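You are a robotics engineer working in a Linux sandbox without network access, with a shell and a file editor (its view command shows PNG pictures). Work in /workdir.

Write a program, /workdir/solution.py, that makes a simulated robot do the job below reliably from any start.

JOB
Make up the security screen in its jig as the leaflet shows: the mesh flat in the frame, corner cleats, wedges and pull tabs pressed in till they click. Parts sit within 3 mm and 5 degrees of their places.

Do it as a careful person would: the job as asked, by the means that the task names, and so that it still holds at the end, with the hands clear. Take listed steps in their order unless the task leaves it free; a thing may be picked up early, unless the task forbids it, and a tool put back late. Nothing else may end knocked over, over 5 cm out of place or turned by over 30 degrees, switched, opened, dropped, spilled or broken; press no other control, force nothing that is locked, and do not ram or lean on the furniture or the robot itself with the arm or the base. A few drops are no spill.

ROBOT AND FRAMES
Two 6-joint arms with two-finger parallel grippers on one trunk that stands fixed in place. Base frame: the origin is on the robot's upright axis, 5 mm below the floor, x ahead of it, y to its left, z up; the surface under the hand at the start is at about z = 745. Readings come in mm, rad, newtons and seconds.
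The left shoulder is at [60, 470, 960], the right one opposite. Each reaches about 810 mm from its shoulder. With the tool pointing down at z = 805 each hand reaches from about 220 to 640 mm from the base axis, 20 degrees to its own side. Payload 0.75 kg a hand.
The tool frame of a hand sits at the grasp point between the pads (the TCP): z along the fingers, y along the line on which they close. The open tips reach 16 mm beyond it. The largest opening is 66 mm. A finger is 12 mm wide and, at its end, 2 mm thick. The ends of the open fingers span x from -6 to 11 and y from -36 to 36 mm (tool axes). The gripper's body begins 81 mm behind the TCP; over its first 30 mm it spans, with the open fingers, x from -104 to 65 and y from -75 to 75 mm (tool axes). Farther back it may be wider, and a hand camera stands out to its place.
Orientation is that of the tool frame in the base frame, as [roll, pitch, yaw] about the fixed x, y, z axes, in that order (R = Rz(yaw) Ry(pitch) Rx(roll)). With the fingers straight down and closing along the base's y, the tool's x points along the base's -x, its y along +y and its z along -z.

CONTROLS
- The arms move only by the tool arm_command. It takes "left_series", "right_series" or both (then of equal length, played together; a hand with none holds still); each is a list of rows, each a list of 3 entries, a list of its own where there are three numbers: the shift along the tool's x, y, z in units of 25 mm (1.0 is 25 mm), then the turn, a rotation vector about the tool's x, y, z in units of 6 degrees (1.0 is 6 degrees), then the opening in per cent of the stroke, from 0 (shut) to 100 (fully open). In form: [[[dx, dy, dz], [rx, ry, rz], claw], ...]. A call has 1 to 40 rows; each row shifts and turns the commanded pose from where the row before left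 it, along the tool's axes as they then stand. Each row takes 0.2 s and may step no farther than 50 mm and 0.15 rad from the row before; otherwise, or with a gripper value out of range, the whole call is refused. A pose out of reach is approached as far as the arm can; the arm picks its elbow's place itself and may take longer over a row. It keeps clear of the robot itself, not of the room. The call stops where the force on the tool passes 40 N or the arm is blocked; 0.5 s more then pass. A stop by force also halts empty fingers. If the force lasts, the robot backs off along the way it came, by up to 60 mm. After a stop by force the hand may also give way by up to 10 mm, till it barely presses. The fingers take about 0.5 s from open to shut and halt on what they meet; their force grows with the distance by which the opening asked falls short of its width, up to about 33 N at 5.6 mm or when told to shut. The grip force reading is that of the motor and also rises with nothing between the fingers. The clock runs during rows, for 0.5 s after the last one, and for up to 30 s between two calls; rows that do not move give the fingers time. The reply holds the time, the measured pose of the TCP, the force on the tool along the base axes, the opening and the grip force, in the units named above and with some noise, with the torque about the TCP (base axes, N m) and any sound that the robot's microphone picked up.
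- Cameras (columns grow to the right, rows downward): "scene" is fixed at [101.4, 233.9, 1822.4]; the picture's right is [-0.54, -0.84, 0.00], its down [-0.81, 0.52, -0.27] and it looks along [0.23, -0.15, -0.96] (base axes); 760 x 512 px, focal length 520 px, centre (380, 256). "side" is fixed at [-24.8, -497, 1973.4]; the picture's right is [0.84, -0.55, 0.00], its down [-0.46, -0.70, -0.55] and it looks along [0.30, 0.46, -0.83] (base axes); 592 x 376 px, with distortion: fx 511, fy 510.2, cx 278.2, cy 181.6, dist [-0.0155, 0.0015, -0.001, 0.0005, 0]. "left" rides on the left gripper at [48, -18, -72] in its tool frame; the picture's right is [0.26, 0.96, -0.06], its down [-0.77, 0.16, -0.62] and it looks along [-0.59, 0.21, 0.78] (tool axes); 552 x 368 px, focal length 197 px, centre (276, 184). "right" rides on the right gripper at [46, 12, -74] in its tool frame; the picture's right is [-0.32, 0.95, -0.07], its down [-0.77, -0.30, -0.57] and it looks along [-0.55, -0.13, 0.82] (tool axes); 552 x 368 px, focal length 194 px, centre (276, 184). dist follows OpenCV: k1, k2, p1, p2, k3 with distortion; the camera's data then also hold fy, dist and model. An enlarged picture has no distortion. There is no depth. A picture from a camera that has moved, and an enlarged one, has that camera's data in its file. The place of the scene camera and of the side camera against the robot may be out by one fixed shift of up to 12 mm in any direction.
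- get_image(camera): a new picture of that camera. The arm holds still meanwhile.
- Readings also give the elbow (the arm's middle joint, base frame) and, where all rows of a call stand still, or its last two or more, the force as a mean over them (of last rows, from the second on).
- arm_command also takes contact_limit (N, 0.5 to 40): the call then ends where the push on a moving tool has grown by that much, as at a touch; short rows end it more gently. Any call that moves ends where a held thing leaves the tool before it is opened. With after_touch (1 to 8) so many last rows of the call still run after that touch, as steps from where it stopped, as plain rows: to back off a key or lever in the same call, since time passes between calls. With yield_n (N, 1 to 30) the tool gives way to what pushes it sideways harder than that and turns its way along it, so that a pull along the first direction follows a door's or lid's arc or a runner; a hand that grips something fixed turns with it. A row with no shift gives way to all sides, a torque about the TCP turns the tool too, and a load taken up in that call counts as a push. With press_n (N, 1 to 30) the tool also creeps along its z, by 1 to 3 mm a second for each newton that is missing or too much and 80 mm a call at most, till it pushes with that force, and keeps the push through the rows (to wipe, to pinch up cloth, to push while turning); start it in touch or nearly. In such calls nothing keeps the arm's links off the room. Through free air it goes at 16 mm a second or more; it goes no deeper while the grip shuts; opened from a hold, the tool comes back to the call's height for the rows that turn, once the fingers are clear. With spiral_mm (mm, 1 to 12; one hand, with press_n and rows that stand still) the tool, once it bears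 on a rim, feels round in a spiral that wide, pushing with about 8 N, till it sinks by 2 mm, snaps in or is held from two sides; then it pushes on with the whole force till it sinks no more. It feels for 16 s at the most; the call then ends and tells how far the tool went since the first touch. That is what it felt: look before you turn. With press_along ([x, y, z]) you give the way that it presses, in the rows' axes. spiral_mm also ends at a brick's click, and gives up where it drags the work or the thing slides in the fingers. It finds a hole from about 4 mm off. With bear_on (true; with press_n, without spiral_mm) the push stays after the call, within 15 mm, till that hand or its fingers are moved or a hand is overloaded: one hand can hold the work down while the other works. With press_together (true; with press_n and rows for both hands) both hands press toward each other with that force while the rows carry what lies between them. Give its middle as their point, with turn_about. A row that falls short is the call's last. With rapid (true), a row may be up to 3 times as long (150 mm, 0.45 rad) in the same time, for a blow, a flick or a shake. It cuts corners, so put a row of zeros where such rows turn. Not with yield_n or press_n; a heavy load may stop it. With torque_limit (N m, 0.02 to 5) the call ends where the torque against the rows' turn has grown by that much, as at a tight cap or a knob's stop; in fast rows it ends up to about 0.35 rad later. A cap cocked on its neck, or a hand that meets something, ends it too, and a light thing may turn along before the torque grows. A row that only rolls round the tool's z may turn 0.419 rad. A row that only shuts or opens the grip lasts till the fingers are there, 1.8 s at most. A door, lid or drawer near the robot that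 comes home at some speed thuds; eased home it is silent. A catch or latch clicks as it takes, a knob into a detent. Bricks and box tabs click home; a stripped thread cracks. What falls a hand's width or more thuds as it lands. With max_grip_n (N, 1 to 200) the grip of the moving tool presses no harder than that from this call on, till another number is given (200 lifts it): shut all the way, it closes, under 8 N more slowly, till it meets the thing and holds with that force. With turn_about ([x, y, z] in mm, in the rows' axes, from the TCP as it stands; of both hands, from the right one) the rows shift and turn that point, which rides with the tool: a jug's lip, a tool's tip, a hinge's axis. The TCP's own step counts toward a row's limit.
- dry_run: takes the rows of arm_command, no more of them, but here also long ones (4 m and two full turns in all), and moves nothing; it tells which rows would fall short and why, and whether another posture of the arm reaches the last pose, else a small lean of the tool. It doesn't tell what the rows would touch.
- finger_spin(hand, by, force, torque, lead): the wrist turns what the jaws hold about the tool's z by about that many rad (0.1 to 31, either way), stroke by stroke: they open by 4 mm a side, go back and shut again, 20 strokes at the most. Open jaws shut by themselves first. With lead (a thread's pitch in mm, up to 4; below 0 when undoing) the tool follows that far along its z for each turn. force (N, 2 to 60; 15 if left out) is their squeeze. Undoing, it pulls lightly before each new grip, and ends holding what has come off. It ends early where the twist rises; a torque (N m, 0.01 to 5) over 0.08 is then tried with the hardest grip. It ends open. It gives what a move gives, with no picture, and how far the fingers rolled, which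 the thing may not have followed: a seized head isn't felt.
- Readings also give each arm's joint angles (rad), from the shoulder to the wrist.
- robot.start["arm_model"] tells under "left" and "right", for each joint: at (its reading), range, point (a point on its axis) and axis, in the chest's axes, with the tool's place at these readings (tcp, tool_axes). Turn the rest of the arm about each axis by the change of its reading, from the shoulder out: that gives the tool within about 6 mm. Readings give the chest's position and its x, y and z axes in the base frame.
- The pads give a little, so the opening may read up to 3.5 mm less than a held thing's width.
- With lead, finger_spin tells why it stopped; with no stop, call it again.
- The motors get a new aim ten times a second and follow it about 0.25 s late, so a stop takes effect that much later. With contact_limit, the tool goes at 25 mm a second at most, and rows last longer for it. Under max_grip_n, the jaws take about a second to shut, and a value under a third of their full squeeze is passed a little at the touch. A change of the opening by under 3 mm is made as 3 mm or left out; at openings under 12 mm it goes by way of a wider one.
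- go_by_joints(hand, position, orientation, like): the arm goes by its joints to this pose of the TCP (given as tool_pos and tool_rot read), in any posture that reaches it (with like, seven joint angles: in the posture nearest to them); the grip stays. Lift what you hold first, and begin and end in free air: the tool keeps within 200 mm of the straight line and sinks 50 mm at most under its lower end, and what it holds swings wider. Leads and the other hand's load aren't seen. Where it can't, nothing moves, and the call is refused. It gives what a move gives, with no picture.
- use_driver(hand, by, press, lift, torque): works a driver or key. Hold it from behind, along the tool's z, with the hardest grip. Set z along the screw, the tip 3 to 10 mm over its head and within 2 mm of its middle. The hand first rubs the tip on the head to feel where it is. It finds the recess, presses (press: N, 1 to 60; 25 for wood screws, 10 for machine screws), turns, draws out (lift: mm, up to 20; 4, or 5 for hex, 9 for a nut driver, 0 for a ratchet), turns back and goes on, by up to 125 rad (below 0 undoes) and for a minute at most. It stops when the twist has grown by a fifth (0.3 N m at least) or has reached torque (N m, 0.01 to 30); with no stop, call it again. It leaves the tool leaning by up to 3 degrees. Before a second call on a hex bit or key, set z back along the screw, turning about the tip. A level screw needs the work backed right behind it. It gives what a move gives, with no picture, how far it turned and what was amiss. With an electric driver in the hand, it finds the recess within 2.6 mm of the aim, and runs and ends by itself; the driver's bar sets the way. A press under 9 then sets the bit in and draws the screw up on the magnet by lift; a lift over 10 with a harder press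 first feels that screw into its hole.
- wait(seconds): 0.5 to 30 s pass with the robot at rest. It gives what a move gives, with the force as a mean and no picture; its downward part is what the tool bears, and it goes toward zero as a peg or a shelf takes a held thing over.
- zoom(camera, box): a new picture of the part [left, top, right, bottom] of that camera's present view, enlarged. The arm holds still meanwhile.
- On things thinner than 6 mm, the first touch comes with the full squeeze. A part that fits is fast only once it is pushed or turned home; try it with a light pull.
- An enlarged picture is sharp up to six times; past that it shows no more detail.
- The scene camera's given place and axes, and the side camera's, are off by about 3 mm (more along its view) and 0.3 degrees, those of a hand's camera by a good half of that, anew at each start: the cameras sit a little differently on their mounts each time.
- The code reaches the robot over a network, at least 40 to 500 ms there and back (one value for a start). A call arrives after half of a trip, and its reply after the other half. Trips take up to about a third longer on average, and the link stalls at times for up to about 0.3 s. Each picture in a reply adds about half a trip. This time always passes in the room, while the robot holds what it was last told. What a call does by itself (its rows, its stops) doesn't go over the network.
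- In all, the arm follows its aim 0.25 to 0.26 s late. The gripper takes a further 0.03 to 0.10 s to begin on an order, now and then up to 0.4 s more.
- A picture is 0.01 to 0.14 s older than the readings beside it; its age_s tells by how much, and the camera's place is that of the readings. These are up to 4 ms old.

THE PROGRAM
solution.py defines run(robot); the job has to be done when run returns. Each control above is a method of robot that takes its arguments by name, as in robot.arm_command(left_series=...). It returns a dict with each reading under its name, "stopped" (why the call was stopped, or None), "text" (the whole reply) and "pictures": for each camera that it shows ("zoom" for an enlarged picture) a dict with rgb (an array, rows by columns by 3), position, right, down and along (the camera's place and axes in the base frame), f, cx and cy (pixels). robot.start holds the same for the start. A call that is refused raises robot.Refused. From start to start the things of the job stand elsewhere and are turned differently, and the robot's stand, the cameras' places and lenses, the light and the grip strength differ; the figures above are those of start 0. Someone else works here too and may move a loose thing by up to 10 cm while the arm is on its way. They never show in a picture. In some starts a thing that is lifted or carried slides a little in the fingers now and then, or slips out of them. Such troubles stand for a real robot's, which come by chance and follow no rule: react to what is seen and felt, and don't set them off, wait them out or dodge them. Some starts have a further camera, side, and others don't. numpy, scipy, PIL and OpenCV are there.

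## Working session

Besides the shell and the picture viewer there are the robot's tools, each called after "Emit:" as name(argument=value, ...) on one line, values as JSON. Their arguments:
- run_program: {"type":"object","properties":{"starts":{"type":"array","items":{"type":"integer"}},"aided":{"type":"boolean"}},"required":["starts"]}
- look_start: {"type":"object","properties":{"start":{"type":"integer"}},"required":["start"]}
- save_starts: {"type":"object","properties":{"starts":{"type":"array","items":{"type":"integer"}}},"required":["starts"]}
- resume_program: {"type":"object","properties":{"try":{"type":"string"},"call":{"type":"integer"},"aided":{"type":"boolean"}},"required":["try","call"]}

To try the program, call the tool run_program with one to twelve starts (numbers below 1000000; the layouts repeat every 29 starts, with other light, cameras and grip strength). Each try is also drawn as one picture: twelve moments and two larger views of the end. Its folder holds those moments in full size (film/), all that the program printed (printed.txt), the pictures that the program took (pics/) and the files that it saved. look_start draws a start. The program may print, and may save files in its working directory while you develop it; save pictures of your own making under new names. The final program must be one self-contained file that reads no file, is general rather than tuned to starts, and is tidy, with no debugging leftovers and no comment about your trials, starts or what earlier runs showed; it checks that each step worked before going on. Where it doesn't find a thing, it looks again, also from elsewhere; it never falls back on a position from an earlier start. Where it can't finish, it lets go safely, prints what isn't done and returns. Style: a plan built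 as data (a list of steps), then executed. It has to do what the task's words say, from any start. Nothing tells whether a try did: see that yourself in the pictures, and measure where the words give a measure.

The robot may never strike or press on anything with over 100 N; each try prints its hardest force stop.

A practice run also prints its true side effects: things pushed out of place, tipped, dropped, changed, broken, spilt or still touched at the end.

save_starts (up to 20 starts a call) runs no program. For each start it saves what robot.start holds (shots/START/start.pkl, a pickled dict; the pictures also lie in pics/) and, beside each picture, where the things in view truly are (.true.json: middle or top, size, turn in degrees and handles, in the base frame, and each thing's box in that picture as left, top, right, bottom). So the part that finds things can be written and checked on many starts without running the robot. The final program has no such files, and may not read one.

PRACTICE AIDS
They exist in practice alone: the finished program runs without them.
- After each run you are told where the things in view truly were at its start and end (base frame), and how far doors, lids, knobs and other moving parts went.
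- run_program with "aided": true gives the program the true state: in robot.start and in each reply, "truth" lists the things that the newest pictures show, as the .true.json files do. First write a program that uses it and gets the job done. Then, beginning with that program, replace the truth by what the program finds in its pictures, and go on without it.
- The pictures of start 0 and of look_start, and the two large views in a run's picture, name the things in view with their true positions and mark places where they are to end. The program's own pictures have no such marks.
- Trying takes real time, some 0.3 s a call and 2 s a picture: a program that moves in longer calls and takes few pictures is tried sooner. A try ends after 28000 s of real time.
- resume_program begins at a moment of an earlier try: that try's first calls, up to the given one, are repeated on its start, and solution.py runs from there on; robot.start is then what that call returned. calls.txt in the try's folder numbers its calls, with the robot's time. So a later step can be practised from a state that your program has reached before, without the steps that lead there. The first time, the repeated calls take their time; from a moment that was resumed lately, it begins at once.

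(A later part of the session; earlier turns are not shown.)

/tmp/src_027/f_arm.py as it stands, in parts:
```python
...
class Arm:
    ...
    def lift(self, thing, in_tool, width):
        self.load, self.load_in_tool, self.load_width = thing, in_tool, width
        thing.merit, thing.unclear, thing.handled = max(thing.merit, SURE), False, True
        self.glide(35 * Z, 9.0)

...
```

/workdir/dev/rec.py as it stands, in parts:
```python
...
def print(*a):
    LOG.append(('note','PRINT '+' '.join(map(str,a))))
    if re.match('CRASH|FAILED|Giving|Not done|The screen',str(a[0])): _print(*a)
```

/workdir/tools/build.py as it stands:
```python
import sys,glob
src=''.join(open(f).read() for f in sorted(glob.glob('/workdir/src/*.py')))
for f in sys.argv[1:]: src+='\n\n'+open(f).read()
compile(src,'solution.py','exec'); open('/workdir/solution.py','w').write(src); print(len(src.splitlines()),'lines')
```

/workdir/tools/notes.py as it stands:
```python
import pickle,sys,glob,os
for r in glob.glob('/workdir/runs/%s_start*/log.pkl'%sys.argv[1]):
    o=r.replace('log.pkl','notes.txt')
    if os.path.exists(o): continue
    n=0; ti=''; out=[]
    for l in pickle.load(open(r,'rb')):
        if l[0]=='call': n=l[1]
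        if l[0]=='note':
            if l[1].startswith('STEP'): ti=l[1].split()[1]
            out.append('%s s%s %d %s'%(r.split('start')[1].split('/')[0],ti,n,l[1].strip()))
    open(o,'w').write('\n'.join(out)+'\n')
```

Emit:
run_program(starts=[145,146,147,148,150,151,153,154,155,157,158,159], aided=true)

```text
start 145: the program ran to its end; ended at 1869 s after 1014 calls; force stops 1, the hardest at 44 N; side effects: none; picture: runs/028_start145/film.png
truly, at the start (base frame, mm): long frame bar middle [674.0, 393.0, 752.0], turned 54.0 degrees; short frame bar middle [363.0, 419.0, 752.0], turned -74.0 degrees; long frame bar middle [510.0, 474.0, 752.0], turned -66.0 degrees; short frame bar middle [299.0, 354.0, 752.0], turned -75.0 degrees; steel mesh sheet middle [523.0, -199.0, 772.0], turned -80.0 degrees; corner cleat middle [291.0, 573.0, 753.0], turned 123.0 degrees; long mesh wedge middle [398.0, -227.0, 761.0], turned -85.0 degrees; corner cleat middle [224.0, 391.0, 753.0], turned 1.0 degrees; short mesh wedge middle [314.0, -235.0, 761.0], turned 95.0 degrees; pull tab middle [292.0, -7.0, 752.0], turned -11.0 degrees; corner cleat middle [287.0, 169.0, 753.0], turned 87.0 degrees; long mesh wedge middle [356.0, -231.0, 761.0], turned -85.0 degrees; corner cleat middle [252.0, 77.0, 753.0], turned 25.0 degrees; short mesh wedge middle [473.0, -65.0, 752.0], turned 3.0 degrees; pull tab middle [294.0, -72.0, 752.0], turned -77.0 degrees; wedge board middle [335.0, -233.0, 753.0], turned -85.0 degrees
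truly, at the end (base frame, mm): long frame bar middle [383.0, 97.0, 764.0], turned -85.0 degrees; short frame bar middle [465.0, 2.0, 764.0], turned 5.0 degrees; long frame bar middle [527.0, 110.0, 764.0], turned 95.0 degrees; short frame bar middle [446.0, 205.0, 764.0], turned -175.0 degrees; steel mesh sheet middle [455.0, 103.0, 769.0], turned -85.0 degrees; corner cleat middle [398.0, 2.0, 771.0], turned -85.0 degrees; long mesh wedge middle [521.0, 110.0, 771.0], turned 95.0 degrees; corner cleat middle [381.0, 193.0, 771.0], turned -174.0 degrees; short mesh wedge middle [446.0, 199.0, 771.0], turned -175.0 degrees; pull tab middle [445.0, 215.0, 778.0], turned 5.0 degrees; corner cleat middle [530.0, 14.0, 771.0], turned 5.0 degrees; long mesh wedge middle [390.0, 98.0, 771.0], turned -85.0 degrees; corner cleat middle [512.0, 206.0, 771.0], turned 95.0 degrees; short mesh wedge middle [464.0, 8.0, 771.0], turned 5.0 degrees; pull tab middle [466.0, -7.0, 778.0], turned 5.0 degrees; pull handle box middle [375.0, -853.0, 758.0], turned -87.0 degrees
The screen is made up.

start 146: the program ran to its end; ended at 1803 s after 1105 calls; force stops 2, the hardest at 44 N; side effects: none; picture: runs/028_start146/film.png
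truly, at the start (base frame, mm): long frame bar middle [493.0, 303.0, 748.0], turned -98.0 degrees; short frame bar middle [563.0, 285.0, 748.0], turned 74.0 degrees; long frame bar middle [668.0, 284.0, 748.0], turned -92.0 degrees; short frame bar middle [376.0, 269.0, 748.0], turned -73.0 degrees; steel mesh sheet middle [599.0, -198.0, 770.0], turned -120.0 degrees; corner cleat middle [348.0, 444.0, 748.0], turned 139.0 degrees; long mesh wedge middle [466.0, -270.0, 757.0], turned -75.0 degrees; corner cleat middle [380.0, 41.0, 748.0], turned 116.0 degrees; short mesh wedge middle [390.0, -291.0, 757.0], turned 105.0 degrees; pull tab middle [313.0, 42.0, 747.0], turned -80.0 degrees; corner cleat middle [323.0, 258.0, 748.0], turned -85.0 degrees; long mesh wedge middle [428.0, -281.0, 757.0], turned -75.0 degrees; corner cleat middle [325.0, 177.0, 748.0], turned -179.0 degrees; short mesh wedge middle [353.0, -105.0, 748.0], turned 37.0 degrees; pull tab middle [377.0, 108.0, 747.0], turned 97.0 degrees; wedge board middle [409.0, -286.0, 748.0], turned -75.0 degrees
truly, at the end (base frame, mm): long frame bar middle [593.0, 15.0, 759.0], turned 95.0 degrees; short frame bar middle [517.0, 105.0, 759.0], turned -175.0 degrees; long frame bar middle [458.0, 3.0, 759.0], turned -85.0 degrees; short frame bar middle [534.0, -88.0, 759.0], turned 5.0 degrees; steel mesh sheet middle [525.0, 8.0, 764.0], turned -85.0 degrees; corner cleat middle [471.0, -88.0, 766.0], turned -85.0 degrees; long mesh wedge middle [588.0, 14.0, 766.0], turned -85.0 degrees; corner cleat middle [580.0, 105.0, 766.0], turned 95.0 degrees; short mesh wedge middle [518.0, 99.0, 766.0], turned 5.0 degrees; pull tab middle [516.0, 114.0, 772.0], turned 6.0 degrees; corner cleat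 middle [455.0, 94.0, 766.0], turned -175.0 degrees; long mesh wedge middle [464.0, 3.0, 766.0], turned 95.0 degrees; corner cleat middle [596.0, -77.0, 766.0], turned 5.0 degrees; short mesh wedge middle [533.0, -82.0, 766.0], turned 5.0 degrees; pull tab middle [535.0, -97.0, 772.0], turned 5.0 degrees
The screen is made up.

start 147: the program ran to its end; ended at 1940 s after 1042 calls; force stops 0; side effects: none; picture: runs/028_start147/film.png
truly, at the start (base frame, mm): long frame bar middle [558.0, 411.0, 739.0], turned 94.0 degrees; short frame bar middle [372.0, 389.0, 739.0], turned -70.0 degrees; long frame bar middle [471.0, 357.0, 739.0], turned 94.0 degrees; short frame bar middle [315.0, 331.0, 739.0], turned -75.0 degrees; steel mesh sheet middle [626.0, -219.0, 758.0], turned 119.0 degrees; corner cleat middle [254.0, 313.0, 740.0], turned -76.0 degrees; long mesh wedge middle [454.0, -268.0, 749.0], turned -72.0 degrees; corner cleat middle [251.0, 171.0, 740.0], turned 22.0 degrees; short mesh wedge middle [372.0, -296.0, 749.0], turned 108.0 degrees; pull tab middle [301.0, -131.0, 739.0], turned 56.0 degrees; corner cleat middle [326.0, 53.0, 740.0], turned 41.0 degrees; long mesh wedge middle [413.0, -282.0, 749.0], turned -72.0 degrees; corner cleat middle [306.0, 124.0, 740.0], turned -150.0 degrees; short mesh wedge middle [331.0, -309.0, 749.0], turned 108.0 degrees; pull tab middle [392.0, -116.0, 739.0], turned -54.0 degrees; wedge board middle [392.0, -289.0, 740.0], turned -72.0 degrees
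truly, at the end (base frame, mm): long frame bar middle [407.0, 73.0, 752.0], turned -83.0 degrees; short frame bar middle [468.0, 185.0, 752.0], turned -173.0 degrees; long frame bar middle [554.0, 90.0, 752.0], turned 97.0 degrees; short frame bar middle [493.0, -23.0, 752.0], turned 7.0 degrees; steel mesh sheet middle [479.0, 82.0, 757.0], turned 97.0 degrees; corner cleat middle [560.0, -9.0, 759.0], turned 7.0 degrees; long mesh wedge middle [413.0, 73.0, 759.0], turned 97.0 degrees; corner cleat middle [401.0, 171.0, 759.0], turned -174.0 degrees; short mesh wedge middle [492.0, -16.0, 759.0], turned 7.0 degrees; pull tab middle [467.0, 195.0, 766.0], turned -173.0 degrees; corner cleat middle [536.0, 187.0, 759.0], turned 97.0 degrees; long mesh wedge middle [548.0, 89.0, 759.0], turned 97.0 degrees; corner cleat middle [424.0, -25.0, 759.0], turned -83.0 degrees; short mesh wedge middle [469.0, 179.0, 759.0], turned 7.0 degrees; pull tab middle [494.0, -32.0, 766.0], turned -173.0 degrees; pull handle box middle [426.0, -877.0, 746.0], turned -85.0 degrees
The screen is made up.

start 148: the program ran to its end; ended at 1461 s after 895 calls; force stops 0; side effects: none; picture: runs/028_start148/film.png
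truly, at the start (base frame, mm): long frame bar middle [632.0, 351.0, 756.0], turned -99.0 degrees; short frame bar middle [506.0, 390.0, 756.0], turned 74.0 degrees; long frame bar middle [398.0, 357.0, 756.0], turned 74.0 degrees; short frame bar middle [325.0, 328.0, 756.0], turned -113.0 degrees; steel mesh sheet middle [532.0, -178.0, 775.0], turned -65.0 degrees; corner cleat middle [315.0, 549.0, 757.0], turned -100.0 degrees; long mesh wedge middle [373.0, -280.0, 765.0], turned -102.0 degrees; corner cleat middle [579.0, 29.0, 757.0], turned 59.0 degrees; short mesh wedge middle [294.0, -263.0, 765.0], turned 78.0 degrees; pull tab middle [279.0, 170.0, 756.0], turned -10.0 degrees; corner cleat middle [240.0, 224.0, 757.0], turned 84.0 degrees; long mesh wedge middle [333.0, -272.0, 765.0], turned -102.0 degrees; corner cleat middle [261.0, -64.0, 757.0], turned -32.0 degrees; short mesh wedge middle [267.0, -140.0, 756.0], turned 171.0 degrees; pull tab middle [255.0, 469.0, 756.0], turned 52.0 degrees; wedge board middle [314.0, -267.0, 757.0], turned -102.0 degrees
truly, at the end (base frame, mm): long frame bar middle [374.0, 63.0, 768.0], turned -93.0 degrees; short frame bar middle [447.0, 157.0, 768.0], turned 177.0 degrees; long frame bar middle [511.0, 55.0, 768.0], turned 87.0 degrees; short frame bar middle [438.0, -39.0, 768.0], turned -3.0 degrees; steel mesh sheet middle [442.0, 59.0, 773.0], turned -93.0 degrees; corner cleat middle [375.0, -30.0, 775.0], turned -93.0 degrees; long mesh wedge middle [380.0, 63.0, 775.0], turned -93.0 degrees; corner cleat middle [384.0, 155.0, 775.0], turned 177.0 degrees; short mesh wedge middle [447.0, 151.0, 775.0], turned 177.0 degrees; pull tab middle [448.0, 166.0, 781.0], turned -4.0 degrees; corner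 cleat middle [510.0, 148.0, 775.0], turned 87.0 degrees; long mesh wedge middle [505.0, 56.0, 775.0], turned 87.0 degrees; corner cleat middle [501.0, -37.0, 775.0], turned -3.0 degrees; short mesh wedge middle [438.0, -33.0, 775.0], turned -3.0 degrees; pull tab middle [437.0, -48.0, 781.0], turned -3.0 degrees; pull handle box middle [226.0, -876.0, 764.0], turned -95.0 degrees
The screen is made up.

start 150: the program ran to its end; ended at 2312 s after 1227 calls; force stops 1, the hardest at 40 N; side effects: ss tab1 on the floor; picture: runs/028_start150/film.png
truly, at the start (base frame, mm): long frame bar middle [448.0, 195.0, 746.0], turned -101.0 degrees; short frame bar middle [573.0, 142.0, 746.0], turned 93.0 degrees; long frame bar middle [505.0, 220.0, 746.0], turned 79.0 degrees; short frame bar middle [634.0, 198.0, 746.0], turned -77.0 degrees; steel mesh sheet middle [586.0, -474.0, 766.0], turned 70.0 degrees; corner cleat middle [428.0, 47.0, 746.0], turned -55.0 degrees; long mesh wedge middle [407.0, -451.0, 755.0], turned -103.0 degrees; corner cleat middle [388.0, 247.0, 746.0], turned -97.0 degrees; short mesh wedge middle [408.0, -305.0, 746.0], turned 176.0 degrees; pull tab middle [379.0, 413.0, 745.0], turned 39.0 degrees; corner cleat middle [331.0, -192.0, 746.0], turned 88.0 degrees; long mesh wedge middle [367.0, -442.0, 755.0], turned -103.0 degrees; corner cleat middle [343.0, -47.0, 746.0], turned -60.0 degrees; short mesh wedge middle [298.0, -298.0, 746.0], turned -127.0 degrees; pull tab middle [359.0, 115.0, 745.0], turned 73.0 degrees; wedge board middle [347.0, -438.0, 747.0], turned -103.0 degrees
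truly, at the end (base frame, mm): long frame bar middle [447.0, -130.0, 757.0], turned -96.0 degrees; short frame bar middle [527.0, -38.0, 757.0], turned 174.0 degrees; long frame bar middle [587.0, -145.0, 757.0], turned 84.0 degrees; short frame bar middle [506.0, -237.0, 757.0], turned -6.0 degrees; steel mesh sheet middle [517.0, -138.0, 763.0], turned 84.0 degrees; corner cleat middle [442.0, -224.0, 765.0], turned -96.0 degrees; long mesh wedge middle [581.0, -145.0, 765.0], turned -96.0 degrees; corner cleat middle [462.0, -37.0, 765.0], turned 174.0 degrees; short mesh wedge middle [507.0, -231.0, 765.0], turned 174.0 degrees; pull tab middle [-69.0, -608.0, 5.0], turned -36.0 degrees; corner cleat middle [572.0, -238.0, 765.0], turned -6.0 degrees; long mesh wedge middle [453.0, -131.0, 765.0], turned 84.0 degrees; corner cleat middle [591.0, -51.0, 765.0], turned 84.0 degrees; short mesh wedge middle [526.0, -44.0, 765.0], turned -6.0 degrees; pull tab middle [528.0, -29.0, 771.0], turned 174.0 degrees; wedge board middle [345.0, -437.0, 747.0], turned -103.0 degrees
Giving up: it has not worked after many attempts.
Not done: right pull tab

start 151: the program ran to its end; ended at 1869 s after 1138 calls; force stops 2, the hardest at 46 N; side effects: none; picture: runs/028_start151/film.png
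truly, at the start (base frame, mm): long frame bar middle [717.0, 412.0, 749.0], turned 21.0 degrees; short frame bar middle [440.0, 341.0, 749.0], turned 99.0 degrees; long frame bar middle [358.0, 385.0, 749.0], turned 85.0 degrees; short frame bar middle [495.0, 377.0, 749.0], turned 102.0 degrees; steel mesh sheet middle [602.0, -210.0, 770.0], turned 113.0 degrees; corner cleat middle [268.0, 486.0, 750.0], turned -76.0 degrees; long mesh wedge middle [483.0, -242.0, 759.0], turned -87.0 degrees; corner cleat middle [283.0, 389.0, 750.0], turned -62.0 degrees; short mesh wedge middle [392.0, -247.0, 759.0], turned 93.0 degrees; pull tab middle [311.0, 85.0, 748.0], turned 40.0 degrees; corner cleat middle [281.0, 303.0, 750.0], turned -167.0 degrees; long mesh wedge middle [437.0, -245.0, 759.0], turned -87.0 degrees; corner cleat middle [290.0, 180.0, 750.0], turned 30.0 degrees; short mesh wedge middle [346.0, -249.0, 759.0], turned 93.0 degrees; pull tab middle [327.0, 0.0, 748.0], turned -53.0 degrees; wedge board middle [414.0, -246.0, 750.0], turned -87.0 degrees
truly, at the end (base frame, mm): long frame bar middle [427.0, 73.0, 762.0], turned -85.0 degrees; short frame bar middle [496.0, 190.0, 762.0], turned -175.0 degrees; long frame bar middle [584.0, 86.0, 762.0], turned 95.0 degrees; short frame bar middle [515.0, -30.0, 762.0], turned 5.0 degrees; steel mesh sheet middle [504.0, 80.0, 768.0], turned 95.0 degrees; corner cleat middle [425.0, 177.0, 770.0], turned -175.0 degrees; long mesh wedge middle [577.0, 85.0, 770.0], turned -85.0 degrees; corner cleat middle [442.0, -30.0, 770.0], turned -85.0 degrees; short mesh wedge middle [515.0, -24.0, 770.0], turned 5.0 degrees; pull tab middle [495.0, 200.0, 777.0], turned -175.0 degrees; corner cleat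 middle [586.0, -18.0, 770.0], turned 5.0 degrees; long mesh wedge middle [434.0, 74.0, 770.0], turned -85.0 degrees; corner cleat middle [569.0, 189.0, 770.0], turned 95.0 degrees; short mesh wedge middle [496.0, 183.0, 770.0], turned -175.0 degrees; pull tab middle [516.0, -40.0, 777.0], turned 4.0 degrees; pull handle box middle [416.0, -876.0, 755.0], turned -87.0 degrees
The screen is made up.

start 153: the program ran to its end; ended at 1613 s after 909 calls; force stops 1, the hardest at 45 N; side effects: none; picture: runs/028_start153/film.png
truly, at the start (base frame, mm): long frame bar middle [570.0, 437.0, 743.0], turned -93.0 degrees; short frame bar middle [505.0, 291.0, 743.0], turned 86.0 degrees; long frame bar middle [700.0, 468.0, 743.0], turned -61.0 degrees; short frame bar middle [398.0, 334.0, 743.0], turned -84.0 degrees; steel mesh sheet middle [670.0, -277.0, 763.0], turned 71.0 degrees; corner cleat middle [345.0, 523.0, 744.0], turned -177.0 degrees; long mesh wedge middle [525.0, -281.0, 753.0], turned -88.0 degrees; corner cleat middle [337.0, 365.0, 744.0], turned -119.0 degrees; short mesh wedge middle [380.0, -40.0, 744.0], turned -42.0 degrees; pull tab middle [322.0, -120.0, 743.0], turned -106.0 degrees; corner cleat middle [338.0, 268.0, 744.0], turned -63.0 degrees; long mesh wedge middle [481.0, -282.0, 753.0], turned -88.0 degrees; corner cleat middle [337.0, 164.0, 744.0], turned 16.0 degrees; short mesh wedge middle [334.0, -238.0, 744.0], turned 102.0 degrees; pull tab middle [375.0, -154.0, 743.0], turned -162.0 degrees; wedge board middle [458.0, -283.0, 744.0], turned -88.0 degrees
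truly, at the end (base frame, mm): long frame bar middle [614.0, 50.0, 756.0], turned 96.0 degrees; short frame bar middle [550.0, -65.0, 756.0], turned 6.0 degrees; long frame bar middle [462.0, 35.0, 756.0], turned -84.0 degrees; short frame bar middle [527.0, 150.0, 756.0], turned -174.0 degrees; steel mesh sheet middle [538.0, 43.0, 762.0], turned 96.0 degrees; corner cleat middle [479.0, -66.0, 763.0], turned -84.0 degrees; long mesh wedge middle [608.0, 50.0, 764.0], turned 96.0 degrees; corner cleat middle [598.0, 151.0, 763.0], turned 96.0 degrees; short mesh wedge middle [528.0, 143.0, 764.0], turned 6.0 degrees; pull tab middle [551.0, -74.0, 770.0], turned 6.0 degrees; corner cleat middle [458.0, 137.0, 763.0], turned -174.0 degrees; long mesh wedge middle [469.0, 36.0, 764.0], turned -84.0 degrees; corner cleat middle [619.0, -51.0, 763.0], turned 6.0 degrees; short mesh wedge middle [549.0, -58.0, 764.0], turned -174.0 degrees; pull tab middle [526.0, 160.0, 770.0], turned -175.0 degrees
The screen is made up.

start 154: the program crashed; ended at 4033 s after 1701 calls; force stops 0; side effects: ss tab1 on the floor; picture: runs/028_start154/film.png
truly, at the start (base frame, mm): long frame bar middle [465.0, 392.0, 743.0], turned 105.0 degrees; short frame bar middle [550.0, 469.0, 743.0], turned 94.0 degrees; long frame bar middle [628.0, 418.0, 743.0], turned -92.0 degrees; short frame bar middle [371.0, 507.0, 743.0], turned 106.0 degrees; steel mesh sheet middle [558.0, -196.0, 761.0], turned -78.0 degrees; corner cleat middle [268.0, 503.0, 744.0], turned -48.0 degrees; long mesh wedge middle [450.0, -239.0, 754.0], turned -85.0 degrees; corner cleat middle [389.0, 299.0, 744.0], turned -87.0 degrees; short mesh wedge middle [360.0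, -247.0, 754.0], turned 95.0 degrees; pull tab middle [353.0, 87.0, 743.0], turned -150.0 degrees; corner cleat middle [301.0, 310.0, 744.0], turned -58.0 degrees; long mesh wedge middle [657.0, -118.0, 744.0], turned 85.0 degrees; corner cleat middle [311.0, 15.0, 744.0], turned 93.0 degrees; short mesh wedge middle [315.0, -251.0, 754.0], turned 95.0 degrees; pull tab middle [312.0, 190.0, 743.0], turned -111.0 degrees; wedge board middle [382.0, -245.0, 745.0], turned -85.0 degrees
truly, at the end (base frame, mm): long frame bar middle [576.0, 109.0, 756.0], turned 95.0 degrees; short frame bar middle [489.0, 212.0, 756.0], turned -175.0 degrees; long frame bar middle [421.0, 95.0, 756.0], turned -85.0 degrees; short frame bar middle [508.0, -8.0, 756.0], turned 5.0 degrees; steel mesh sheet middle [498.0, 102.0, 763.0], turned -85.0 degrees; corner cleat middle [418.0, 200.0, 764.0], turned -175.0 degrees; long mesh wedge middle [569.0, 109.0, 765.0], turned 95.0 degrees; corner cleat middle [579.0, 5.0, 764.0], turned 5.0 degrees; short mesh wedge middle [507.0, -1.0, 765.0], turned 5.0 degrees; pull tab middle [42.0, 744.0, 3.0], turned 53.0 degrees; corner cleat middle [436.0, -8.0, 764.0], turned -85.0 degrees; long mesh wedge middle [427.0, 95.0, 765.0], turned 95.0 degrees; corner cleat middle [560.0, 212.0, 764.0], turned 95.0 degrees; short mesh wedge middle [489.0, 206.0, 765.0], turned -175.0 degrees; pull tab middle [488.0, 223.0, 771.0], turned 5.0 degrees; door roller box middle [501.0, -846.0, 771.0], turned -174.0 degrees
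call cap

start 155: the program ran to its end; ended at 2409 s after 1502 calls; force stops 0; side effects: none; picture: runs/028_start155/film.png
truly, at the start (base frame, mm): long frame bar middle [403.0, 147.0, 751.0], turned -94.0 degrees; short frame bar middle [528.0, 226.0, 751.0], turned 76.0 degrees; long frame bar middle [474.0, 289.0, 751.0], turned -97.0 degrees; short frame bar middle [609.0, 137.0, 751.0], turned -98.0 degrees; steel mesh sheet middle [579.0, -419.0, 772.0], turned 116.0 degrees; corner cleat middle [352.0, -36.0, 752.0], turned -60.0 degrees; long mesh wedge middle [473.0, -448.0, 760.0], turned -93.0 degrees; corner cleat middle [321.0, 174.0, 752.0], turned 162.0 degrees; short mesh wedge middle [723.0, -388.0, 751.0], turned 63.0 degrees; pull tab middle [376.0, -169.0, 750.0], turned -151.0 degrees; corner cleat middle [329.0, 66.0, 752.0], turned -81.0 degrees; long mesh wedge middle [431.0, -454.0, 760.0], turned -93.0 degrees; corner cleat middle [595.0, -275.0, 752.0], turned -86.0 degrees; short mesh wedge middle [441.0, -286.0, 751.0], turned -10.0 degrees; pull tab middle [393.0, 315.0, 750.0], turned -90.0 degrees; wedge board middle [411.0, -445.0, 752.0], turned -93.0 degrees
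truly, at the end (base frame, mm): long frame bar middle [583.0, -106.0, 763.0], turned 90.0 degrees; short frame bar middle [512.0, -6.0, 763.0], turned -180.0 degrees; long frame bar middle [441.0, -107.0, 763.0], turned -90.0 degrees; short frame bar middle [512.0, -207.0, 763.0], turned 0.0 degrees; steel mesh sheet middle [511.0, -106.0, 768.0], turned 90.0 degrees; corner cleat middle [577.0, -201.0, 770.0], turned 0.0 degrees; long mesh wedge middle [577.0, -106.0, 770.0], turned -90.0 degrees; corner cleat middle [577.0, -11.0, 770.0], turned 90.0 degrees; short mesh wedge middle [512.0, -12.0, 770.0], turned -180.0 degrees; pull tab middle [511.0, 3.0, 776.0], turned 0.0 degrees; corner cleat middle [446.0, -12.0, 770.0], turned -179.0 degrees; long mesh wedge middle [447.0, -107.0, 770.0], turned -90.0 degrees; corner cleat middle [448.0, -202.0, 770.0], turned -90.0 degrees; short mesh wedge middle [512.0, -201.0, 770.0], turned 0.0 degrees; pull tab middle [512.0, -216.0, 776.0], turned 0.0 degrees; wedge board middle [404.0, -444.0, 752.0], turned -93.0 degrees
The screen is made up.

start 157: the program ran to its end; ended at 1700 s after 1080 calls; force stops 0; side effects: none; picture: runs/028_start157/film.png
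truly, at the start (base frame, mm): long frame bar middle [654.0, 299.0, 742.0], turned -107.0 degrees; short frame bar middle [425.0, 299.0, 742.0], turned -98.0 degrees; long frame bar middle [356.0, 318.0, 742.0], turned 89.0 degrees; short frame bar middle [526.0, 303.0, 742.0], turned -78.0 degrees; steel mesh sheet middle [596.0, -310.0, 764.0], turned 107.0 degrees; corner cleat middle [321.0, 479.0, 743.0], turned 169.0 degrees; long mesh wedge middle [452.0, -293.0, 752.0], turned -66.0 degrees; corner cleat middle [297.0, 316.0, 743.0], turned -110.0 degrees; short mesh wedge middle [343.0, -263.0, 752.0], turned 113.0 degrees; pull tab middle [312.0, 125.0, 742.0], turned -35.0 degrees; corner cleat middle [325.0, -54.0, 743.0], turned -18.0 degrees; long mesh wedge middle [611.0, -143.0, 742.0], turned 14.0 degrees; corner cleat middle [349.0, 34.0, 743.0], turned -119.0 degrees; short mesh wedge middle [331.0, -346.0, 752.0], turned -66.0 degrees; pull tab middle [328.0, -162.0, 742.0], turned 115.0 degrees; wedge board middle [392.0, -320.0, 743.0], turned -66.0 degrees
truly, at the end (base frame, mm): long frame bar middle [417.0, -2.0, 755.0], turned -85.0 degrees; short frame bar middle [482.0, 112.0, 755.0], turned -175.0 degrees; long frame bar middle [566.0, 12.0, 755.0], turned 95.0 degrees; short frame bar middle [501.0, -101.0, 755.0], turned 5.0 degrees; steel mesh sheet middle [492.0, 5.0, 761.0], turned 95.0 degrees; corner cleat middle [432.0, -101.0, 763.0], turned -85.0 degrees; long mesh wedge middle [560.0, 12.0, 763.0], turned 95.0 degrees; corner cleat middle [413.0, 99.0, 763.0], turned -174.0 degrees; short mesh wedge middle [482.0, 105.0, 763.0], turned 5.0 degrees; pull tab middle [481.0, 121.0, 769.0], turned 5.0 degrees; corner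 cleat middle [569.0, -89.0, 763.0], turned 5.0 degrees; long mesh wedge middle [423.0, -1.0, 763.0], turned 95.0 degrees; corner cleat middle [551.0, 112.0, 763.0], turned 95.0 degrees; short mesh wedge middle [500.0, -95.0, 763.0], turned 5.0 degrees; pull tab middle [502.0, -111.0, 769.0], turned -175.0 degrees
The screen is made up.

start 158: the program ran to its end; ended at 2830 s after 1629 calls; force stops 3, the hardest at 46 N; side effects: none; picture: runs/028_start158/film.png
truly, at the start (base frame, mm): long frame bar middle [511.0, 313.0, 750.0], turned -89.0 degrees; short frame bar middle [617.0, 254.0, 750.0], turned -69.0 degrees; long frame bar middle [438.0, 332.0, 750.0], turned -86.0 degrees; short frame bar middle [381.0, 292.0, 750.0], turned -84.0 degrees; steel mesh sheet middle [601.0, -311.0, 768.0], turned -70.0 degrees; corner cleat middle [309.0, 463.0, 751.0], turned 97.0 degrees; long mesh wedge middle [461.0, -313.0, 760.0], turned -86.0 degrees; corner cleat middle [623.0, -141.0, 751.0], turned -43.0 degrees; short mesh wedge middle [354.0, -170.0, 751.0], turned -70.0 degrees; pull tab middle [299.0, -177.0, 750.0], turned -80.0 degrees; corner cleat middle [306.0, 224.0, 751.0], turned 109.0 degrees; long mesh wedge middle [418.0, -316.0, 760.0], turned -86.0 degrees; corner cleat middle [293.0, 100.0, 751.0], turned 171.0 degrees; short mesh wedge middle [293.0, -328.0, 751.0], turned -93.0 degrees; pull tab middle [324.0, -16.0, 750.0], turned -135.0 degrees; wedge board middle [396.0, -317.0, 751.0], turned -86.0 degrees
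truly, at the end (base frame, mm): long frame bar middle [426.0, 7.0, 762.0], turned -86.0 degrees; short frame bar middle [507.0, -94.0, 762.0], turned 4.0 degrees; long frame bar middle [575.0, 16.0, 762.0], turned 94.0 degrees; short frame bar middle [494.0, 116.0, 762.0], turned -176.0 degrees; steel mesh sheet middle [500.0, 11.0, 768.0], turned -86.0 degrees; corner cleat middle [438.0, -92.0, 770.0], turned -86.0 degrees; long mesh wedge middle [568.0, 16.0, 770.0], turned 94.0 degrees; corner cleat middle [575.0, -83.0, 770.0], turned 4.0 degrees; short mesh wedge middle [494.0, 110.0, 770.0], turned -176.0 degrees; pull tab middle [508.0, -104.0, 777.0], turned -176.0 degrees; corner cleat middle [426.0, 106.0, 770.0], turned -176.0 degrees; long mesh wedge middle [432.0, 7.0, 770.0], turned -86.0 degrees; corner cleat middle [562.0, 115.0, 770.0], turned 94.0 degrees; short mesh wedge middle [507.0, -88.0, 770.0], turned 4.0 degrees; pull tab middle [493.0, 126.0, 777.0], turned 4.0 degrees; pull handle box middle [394.0, -943.0, 756.0], turned -88.0 degrees
The screen is made up.

start 159: the program ran to its end; ended at 1828 s after 1055 calls; force stops 2, the hardest at 44 N; side effects: none; picture: runs/028_start159/film.png
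truly, at the start (base frame, mm): long frame bar middle [629.0, 203.0, 742.0], turned -116.0 degrees; short frame bar middle [462.0, 268.0, 742.0], turned -108.0 degrees; long frame bar middle [524.0, 201.0, 742.0], turned 67.0 degrees; short frame bar middle [372.0, 239.0, 742.0], turned -87.0 degrees; steel mesh sheet middle [508.0, -443.0, 763.0], turned 91.0 degrees; corner cleat middle [322.0, 388.0, 742.0], turned 19.0 degrees; long mesh wedge middle [463.0, -263.0, 742.0], turned -7.0 degrees; corner cleat middle [308.0, 174.0, 742.0], turned 178.0 degrees; short mesh wedge middle [279.0, -394.0, 752.0], turned 76.0 degrees; pull tab middle [291.0, -34.0, 741.0], turned -109.0 degrees; corner cleat middle [253.0, -141.0, 742.0], turned -107.0 degrees; long mesh wedge middle [320.0, -416.0, 752.0], turned -104.0 degrees; corner cleat middle [251.0, -243.0, 742.0], turned -113.0 degrees; short mesh wedge middle [298.0, -210.0, 742.0], turned 85.0 degrees; pull tab middle [311.0, 116.0, 741.0], turned 3.0 degrees; wedge board middle [301.0, -400.0, 743.0], turned -104.0 degrees
truly, at the end (base frame, mm): long frame bar middle [380.0, -80.0, 754.0], turned -97.0 degrees; short frame bar middle [468.0, 18.0, 754.0], turned 173.0 degrees; long frame bar middle [530.0, -98.0, 754.0], turned 83.0 degrees; short frame bar middle [442.0, -195.0, 754.0], turned -7.0 degrees; steel mesh sheet middle [455.0, -89.0, 760.0], turned 83.0 degrees; corner cleat middle [399.0, 20.0, 762.0], turned 173.0 degrees; long mesh wedge middle [387.0, -80.0, 762.0], turned 83.0 degrees; corner cleat middle [537.0, 3.0, 762.0], turned 83.0 degrees; short mesh wedge middle [468.0, 11.0, 762.0], turned 173.0 degrees; pull tab middle [470.0, 27.0, 769.0], turned -7.0 degrees; corner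 cleat middle [512.0, -198.0, 762.0], turned -7.0 degrees; long mesh wedge middle [524.0, -97.0, 762.0], turned 83.0 degrees; corner cleat middle [374.0, -181.0, 762.0], turned -97.0 degrees; short mesh wedge middle [443.0, -189.0, 762.0], turned -7.0 degrees; pull tab middle [441.0, -205.0, 769.0], turned -7.0 degrees; wedge board middle [301.0, -400.0, 743.0], turned -104.0 degrees
The screen is made up.
```

```bash
cd /workdir && python3 tools/build.py && python3 tools/notes.py 028 && grep -E '^150 s1[34]' runs/028_start150/notes.txt | cut -c1-190 | head -70
```

```text
2333 lines
150 s13 897 STEP 13 left pull tab
150 s13 899 survey t1.7[373 409 749]/91 t1.2[353 112 749]/90
150 s13 909 watch_load TRUE d[ 6  4 -2] tilt 90 vs 94
150 s13 909 pick w 24.3 in hand [ 0.3 -1.7 -1.1 -0.5 -0.4  0.2]
150 s13 911 DROP [352.3 -17.9 860.4]
150 s13 912 ! relay the tab slipped out of the fingers
150 s13 912 PRINT left pull tab: the tab slipped out of the fingers
150 s13 928 survey t1.2[353 112 749]/90
150 s13 937 watch_load TRUE d[ 5  3 -4] tilt 91 vs 89
150 s13 937 pick w 24.3 in hand [-0.1  0.6  0.7 -1.   0.4 -0.1]
150 s13 939 watch_load TRUE d[ 6  1 -3] tilt 2 vs 0
150 s13 941 watch_load TRUE d[ 6  1 -3] tilt 2 vs 0
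150 s13 942 lower [-0.2  0.   0.1  0.   0.2  0. ]
150 s13 944 relay left cost 5.2 at [ 0.  -2.3 20.3] z [  0. -57.] to [ 339.8 -140.   756. ]
150 s13 955 watch_load TRUE d[ 6  1 -3] tilt 1 vs 1
150 s13 955 pick w 4.6 in hand [ 0.9  0.   1.6  0.3  0.6 -0.1]
150 s13 957 watch_load TRUE d[ 8  2 -3] tilt 1 vs 0
150 s13 959 watch_load TRUE d[ 8  2 -3] tilt 1 vs 0
150 s13 962 lower [0.5 0.3 1.8 0.2 0.3 0.4]
150 s13 964 press 6.0 False
150 s13 965 watch_load TRUE d[ 7  2 -3] tilt 0 vs 1
150 s13 968 press 30.0 True
150 s13 970 seat right cost 0.6 at [ 0.  0. 18.] z [-28.   0.] off [ 0.2 -0.5  0.8 -0.4  0.4  0.6] click True
150 s14 970 STEP 14 right pull tab
150 s14 984 survey
150 s14 1021 PRINT right pull tab: no tab is to be found
150 s14 1037 survey
150 s14 1074 PRINT right pull tab: no tab is to be found
150 s14 1090 survey
150 s14 1127 PRINT right pull tab: no tab is to be found
150 s14 1143 survey
150 s14 1168 ! inspect the tab is not where it was
150 s14 1172 touch 1.5
150 s14 1173 ! rescue the tab was missed by the fingers
150 s14 1173 PRINT right pull tab: the tab was missed by the fingers
150 s14 1189 survey
150 s14 1224 PRINT right pull tab: no tab is to be found
150 s14 1224 PRINT Giving up: it has not worked after many attempts.
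150 s14 1227 PRINT Not done: right pull tab
```

```bash
cd /workdir && grep -E '^154 s1[34]' runs/028_start154/notes.txt | grep -v watch_load | cut -c1-170 | head -70
```

```text
154 s13 720 STEP 13 left pull tab
154 s13 724 survey t1.3[309 187 749]/89 t1.1[350  84 749]/88
154 s13 733 pick w 27.2 in hand [ 0.5 -0.  -1.   1.6 -1.4  0.3]
154 s13 735 DROP [257.1  85.2 824.1]
154 s13 736 ! relay the tab slipped out of the fingers
154 s13 736 PRINT left pull tab: the tab slipped out of the fingers
154 s13 752 survey t1.3[309 187 749]/89
154 s13 761 pick w 27.5 in hand [-0.1 -1.9 -2.7  3.6 -0.4 -1.3]
154 s13 766 lower [-1.2 -1.2 -0.5  0.1  0.3 -0.2]
154 s13 768 relay left cost 4.7 at [ 0.  -5.7 25.1] z [  0. -90.] to [309.  100.9 749.2]
154 s13 778 pick w 26.9 in hand [ 0.3 -2.2 -2.  11.5 -0.6  0.4]
154 s13 780 ! relay the arm cannot get the tab there as it is held
154 s13 780 PRINT left pull tab: the arm cannot get the tab there as it is held
154 s13 786 lower [ 1.  -0.2 -0.1 -0.1  0.   0.1]
154 s13 804 survey t1.4[506 175 785]
154 s13 813 pick w 5.4 in hand [ 1.3 -0.1  0.9 -0.   0.3  0. ]
154 s13 822 lower [ 1.  -0.2  2.1 -0.1 -0.3 -0. ]
154 s13 824 press 6.0 True
154 s13 826 seat left cost 0.0 at [ 0.   0.  17.2] z [0. 0.] off [ 0.9 -0.1  1.2 -0.1 -0.3 -0. ] click True
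154 s14 826 STEP 14 right pull tab
154 s14 840 survey
154 s14 877 PRINT right pull tab: no tab is to be found
154 s14 893 survey
154 s14 908 touch 1.1
154 s14 909 ! rescue the tab was missed by the fingers
154 s14 909 PRINT right pull tab: the tab was missed by the fingers
154 s14 925 survey
154 s14 962 PRINT right pull tab: no tab is to be found
154 s14 978 survey
154 s14 993 touch 2.1
154 s14 994 ! rescue the tab was missed by the fingers
154 s14 994 PRINT right pull tab: the tab was missed by the fingers
154 s14 1010 survey
154 s14 1027 ! inspect the tab is not where it was
154 s14 1032 touch 1.3
154 s14 1033 ! rescue the tab was missed by the fingers
154 s14 1033 PRINT right pull tab: the tab was missed by the fingers
154 s14 1049 survey
154 s14 1054 ! inspect the tab is not where it was
154 s14 1060 touch -2.9
154 s14 1061 ! rescue the tab was missed by the fingers
154 s14 1061 PRINT right pull tab: the tab was missed by the fingers
154 s14 1077 survey
154 s14 1114 PRINT right pull tab: no tab is to be found
154 s14 1130 survey
154 s14 1145 ! inspect the tab is not where it was
154 s14 1149 touch 1.8
154 s14 1150 ! rescue the tab was missed by the fingers
154 s14 1150 PRINT right pull tab: the tab was missed by the fingers
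154 s14 1166 survey
154 s14 1182 touch 1.3
154 s14 1183 ! rescue the tab was missed by the fingers
154 s14 1183 PRINT right pull tab: the tab was missed by the fingers
154 s14 1199 survey
154 s14 1212 ! inspect the tab is not where it was
154 s14 1216 touch 2.0
154 s14 1217 ! rescue the tab was missed by the fingers
154 s14 1217 PRINT right pull tab: the tab was missed by the fingers
154 s14 1233 survey
154 s14 1250 ! inspect the tab is not where it was
154 s14 1254 touch -0.9
154 s14 1255 ! rescue the tab was missed by the fingers
154 s14 1255 PRINT right pull tab: the tab was missed by the fingers
154 s14 1271 survey
154 s14 1276 ! inspect the tab is not where it was
154 s14 1281 touch 1.4
154 s14 1282 ! rescue the tab was missed by the fingers
154 s14 1282 PRINT right pull tab: the tab was missed by the fingers
154 s14 1298 survey
154 s14 1323 ! inspect the tab is not where it was
```

```bash
cd /workdir && python3 - <<'E'
import pickle,numpy as np
for r,a,b in (('028_start150',908,930),('028_start154',732,754)):
    L=pickle.load(open('runs/%s/log.pkl'%r,'rb'))
    for l in L:
        if l[0]=='call' and a<=l[1]<=b and isinstance(l[4],dict):
            d=l[4]; side='left' if 'left_series' in l[3] or l[3].get('hand')=='left' else 'right' if 'right_series' in l[3] or l[3].get('hand') else None
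            tabs=[np.round(t['centre']).astype(int).tolist() for t in d.get('truth',[]) if 'tab' in t['name']]
            if side: print(l[1],l[2],side,l[5][-4:-1],d[side+'_tool_pos'],d[side+'_grip_width'],d['stopped'],tabs,[x for x in d['text'].split('\n') if 'heard' in x])
E
```

```text
908 arm_command left ['glide', 'follow', 'send'] [389.0, 394.2, 784.5] 24.3 None [[377, 412, 780], [359, 115, 745]] []
910 arm_command left ['arrive', 'follow', 'send'] [373.2, 73.1, 849.6] 24.3 None [[369, 78, 829], [359, 115, 745]] []
911 arm_command left ['arrive', 'follow', 'send'] [360.6, -11.2, 871.9] 36.5 None [[19, -355, 42], [359, 115, 745]] ['heard: thud, thud']
912 arm_command left ['send', 'grip', 'send'] [361.7, -13.2, 872.8] 0.0 None [[-69, -608, 5], [359, 115, 745]] ['heard: thud']
913 arm_command left ['release', 'follow', 'send'] [361.6, -12.6, 871.9] 8.1 None [[-69, -608, 5], [359, 115, 745]] []
914 arm_command left ['glide', 'follow', 'send'] [364.3, -11.0, 898.2] 8.1 None [[-69, -608, 5], [359, 115, 745]] []
915 arm_command left ['park', 'follow', 'send'] [191.4, 668.4, 1031.2] 8.1 None [[-69, -608, 5], [359, 115, 745]] []
929 go_by_joints left ['travel', 'arrive', 'arrive'] [190.6, 668.1, 1032.6] 8.1 None [[-69, -608, 5], [359, 115, 745]] []
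930 arm_command left ['arrive', 'follow', 'send'] [374.4, 107.3, 791.1] 38.9 None [[-69, -608, 5], [359, 115, 745]] []
732 arm_command left ['glide', 'follow', 'send'] [355.5, 91.4, 794.3] 27.2 None [[356, 85, 780], [312, 190, 743]] []
734 arm_command left ['arrive', 'follow', 'send'] [252.1, 86.3, 830.5] 27.2 None [[238, 64, 815], [312, 190, 743]] []
735 arm_command left ['arrive', 'follow', 'send'] [270.1, 101.2, 834.6] 39.4 None [[97, 606, 72], [312, 190, 743]] ['heard: thud, thud']
736 arm_command left ['send', 'grip', 'send'] [271.1, 101.1, 834.1] 0.0 None [[42, 744, 3], [312, 190, 743]] ['heard: thud']
737 arm_command left ['release', 'follow', 'send'] [271.4, 101.5, 833.5] 8.2 None [[42, 744, 3], [312, 190, 743]] []
738 arm_command left ['glide', 'follow', 'send'] [269.7, 104.1, 863.9] 8.2 None [[42, 744, 3], [312, 190, 743]] []
739 arm_command left ['park', 'follow', 'send'] [193.1, 653.6, 1028.3] 8.2 None [[42, 744, 3], [312, 190, 743]] []
753 go_by_joints left ['travel', 'arrive', 'arrive'] [192.2, 652.2, 1028.7] 8.2 None [[42, 744, 3], [312, 190, 743]] []
754 arm_command left ['arrive', 'follow', 'send'] [311.2, 202.0, 795.8] 42.2 None [[42, 744, 3], [312, 190, 743]] []
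```

```bash
cd /workdir && ls runs | cut -c1-3 | uniq -c | tr '\n' ' '; cat > tools/slips.py <<'E'
import pickle,sys,glob,numpy as np
for run in sys.argv[1:]:
  for r in sorted(glob.glob('/workdir/runs/%s_start*/log.pkl'%run)):
    try: L=pickle.load(open(r,'rb'))
    except Exception: continue
    prev=None; lift=None
    for l in L:
        if l[0]=='call' and isinstance(l[4],dict) and 'left_tool_pos' in l[4]:
            d=l[4]; side='left' if 'left_series' in l[3] else 'right'
            if 'lift' in l[5]: lift=(prev['time'],prev[side+'_tool_pos'])
            if 'left the tool' in (d['stopped'] or ''):
                print(r.split('/')[-2],l[1],[w for w in l[5] if w not in('new','send','follow')][-4:],len(l[3].get(side+'_series',[])),'t+%.1f'%(d['time']-lift[0]),'lift',np.round(lift[1]),'from',np.round(prev[side+'_tool_pos']),'to',np.round(d[side+'_tool_pos']),prev[side+'_grip_width'])
            prev=d
E
python3 tools/slips.py 018 019 020 021 022 023 024 025 026 028
```

```text
      1 002       1 003       1 004       1 005       1 006       1 007      12 008       1 009       1 010       1 011       3 012       1 013       2 014       1 015       3 016       2 017       8 018      10 019       3 020       8 021      12 022      12 023      12 024      12 025      12 026       1 027      12 028 Traceback (most recent call last):
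  File "/workdir/tools/slips.py", line 12, in <module>
    print(r.split('/')[-2],l[1],[w for w in l[5] if w not in('new','send','follow')][-4:],len(l[3].get(side+'_series',[])),'t+%.1f'%(d['time']-lift[0]),'lift',np.round(lift[1]),'from',np.round(prev[side+'_tool_pos']),'to',np.round(d[side+'_tool_pos']),prev[side+'_grip_width'])
                                                                                                                                               ~~~~^^^
TypeError: 'NoneType' object is not subscriptable
```

```bash
cd /workdir && python3 tools/drags.py 028 | sed -e 's/  */ /g' -e 's/Fxy max//' -e 's/Fz mean//' -e 's/move //' | cut -c1-74
```

```text
145 s9 l n20 5.7 dz -7.7  11.3  8.0 [55.1 0. 11.2] z [28. 0.] True
145 s10 l n17 6.7 dz -6.6  12.0  7.8 [55.1 1.2 10.7] z [ 20. -13.] True
145 s11 r n17 4.6 dz -9.6  21.4  7.1 [12. 0. 10.5] z [20. 0.] True
145 s12 l n18 5.8 dz 0.6  12.9  0.8 [12. 0. 8.8] z [0. 0.] False
146 s9 l n27 2.9 dz -0.9  17.8  3.8 [51.9 0. 11.7] z [-41. 0.] False
146 s10 r n18 6.1 dz -4.1  17.6  4.4 [51.9 0. 9.3] z [-10. 0.] True
146 s11 r n17 6.5 dz -7.2  21.6  2.5 [-11.3 0. 9.3] z [10. 0.] False
146 s12 l n26 4.2 dz -5.1  15.7  7.7 [11.3 0. 9.3] z [10. 0.] True
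147 s9 l n23 5.7 dz -3.2  13.9  2.8 [-55.7 0. 10.6] z [20. 0.] False
147 s10 r n19 5.7 dz -1.1  17.6  2.5 [55.7 0. 10.6] z [-20. 0.] False
147 s11 r n23 4.9 dz -9.0  14.9  7.6 [12.2 0. 11.2] z [28. 0.] True
147 s12 l n20 6.6 dz -0.9  13.1  2.3 [12.2 0. 8.9] z [0. 0.] True
148 s9 r n26 3.8 dz -1.5  25.0  -0.6 [52.9 0. 10.9] z [-28. 0.] True
148 s10 l n18 7.5 dz -1.5  9.0  4.4 [-52.9 0.5 9.7] z [ 10. -14.] False
148 s11 r n24 5.4 dz -7.2  18.2  1.5 [-11.5 0. 8.5] z [0. 0.] True
148 s12 l n19 6.3 dz -4.1  18.7  3.1 [11.5 0. 8.5] z [0. 0.] True
150 s9 r n25 5.6 dz -2.8  17.3  4.3 [-53.8 0. 9.5] z [10. 0.] False
150 s10 r n20 5.9 dz -0.2  14.8  1.4 [53.8 0. 9.5] z [-10. 0.] False
150 s11 r n29 10.9 dz 0.5  16.7  -0.2
150 s11 r n17 7.0 dz -0.6  14.6  1.2
150 s11 r n16 6.3 dz -7.9  11.8  4.0 [-11.7 0. 9.5] z [10. 0.] True
150 s12 r n17 5.1 dz -5.7  13.0  6.1 [-11.7 0. 11. ] z [-28. 0.] True
151 s9 l n26 6.0 dz -1.9  14.1  4.6 [59.1 0. 11.7] z [-28. 0.] False
151 s10 r n24 4.9 dz -1.0  26.3  0.1 [-59.1 0. 11.7] z [28. 0.] False
151 s11 r n18 5.0 dz -6.1  20.5  7.6 [12.9 0. 11.7] z [28. 0.] True
151 s12 l n25 4.2 dz -1.7  18.9  2.1 [12.9 0. 11. ] z [-20. 0.] False
153 s9 l n26 6.2 dz -2.9  14.7  3.9 [-57.4 0. 12. ] z [35. 0.] True
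153 s10 r n24 6.1 dz -2.7  19.3  2.3 [-57.4 0. 11.4] z [28. 0.] True
153 s11 r n25 4.3 dz -7.5  21.0  7.4 [-12.5 0. 11.4] z [-28. 0.] True
153 s12 l n26 2.8 dz -3.9  18.2  7.2 [26.1 -0.1 9.9] z [ 0. -14.] True
154 s9 l n23 6.3 dz -4.5  15.0  6.9 [-59.3 0. 11.7] z [28. 0.] False
154 s10 l n24 4.9 dz -3.7  14.5  8.4 [ 0. 0. 10.2] z [-10. 0.] True
154 s11 r n26 6.6 dz -1.0  21.4  2.3 [-26.9 0. 11. ] z [20. 0.] True
154 s12 l n23 6.6 dz -0.6  12.5  2.6 [26.9 0. 9.3] z [0. 0.] True
155 s9 r n25 5.9 dz -1.9  19.5  3.8 [53.8 0. 9.5] z [-10. 0.] False
155 s9 r n23 4.4 dz -4.4  14.1  2.4 [-53.8 0. 11. ] z [28. 0.] True
155 s10 r n22 6.8 dz -0.2  12.7  2.9 [-53.8 0.5 9.9] z [ 10. -14.] False
155 s10 r n18 5.9 dz -0.1  12.5  1.7 [-53.8 0. 9.5] z [10. 0.] False
155 s10 r n23 6.1 dz -1.7  18.0  -1.2 [53.8 0.5 9.9] z [-10. -14.] False
155 s11 r n26 6.1 dz -5.4  20.9  3.3 [11.7 0. 8.7] z [0. 0.] True
155 s12 r n23 7.6 dz -1.2  20.5  3.6 [-24.5 0. 11.5] z [35. -6.] False
155 s12 r n23 6.0 dz -4.2  22.8  2.8 [-24.5 0. 10.4] z [20. 0.] False
157 s9 l n20 6.8 dz -1.1  15.3  4.3 [-56.8 0. 11.4] z [28. 0.] False
157 s10 r n18 5.9 dz -2.4  15.4  1.3 [-56.8 1.2 10.9] z [ 20. -13.] True
157 s11 r n19 7.3 dz -5.6  19.6  4.2 [12.4 0. 9. ] z [0. 0.] True
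157 s12 l n19 6.1 dz -5.7  18.3  3.7 [-12.4 0.5 10.4] z [-10. -14.] True
158 s9 l n29 3.8 dz -0.9  24.8  2.8 [56.8 0. 11.9] z [-35. 0.] True
158 s10 l n14 4.1 dz -2.3  14.3  8.6 [56.8 0. 11.4] z [28. 0.] True
158 s11 r n19 4.5 dz -5.5  12.1  5.2 [-12.4 0. 9.9] z [-10. 0.] True
158 s12 l n21 7.0 dz -7.1  16.1  5.1 [12.4 1.2 10.9] z [-20. -13.] False
159 s9 r n21 5.1 dz -4.0  19.3  7.8 [-57.3 0. 11.4] z [-28. 0.] True
159 s10 r n22 7.4 dz -3.3  16.5  2.1 [ 0. -0.1 9.9] z [ 0. -14.] True
159 s11 r n21 5.7 dz -1.8  16.8  0.0 [-26. 0. 9.1] z [0. 0.] False
159 s12 r n20 6.6 dz -12.1  12.2  7.9 [ 0. 0. 12.4] z [-41. 0.] True
```

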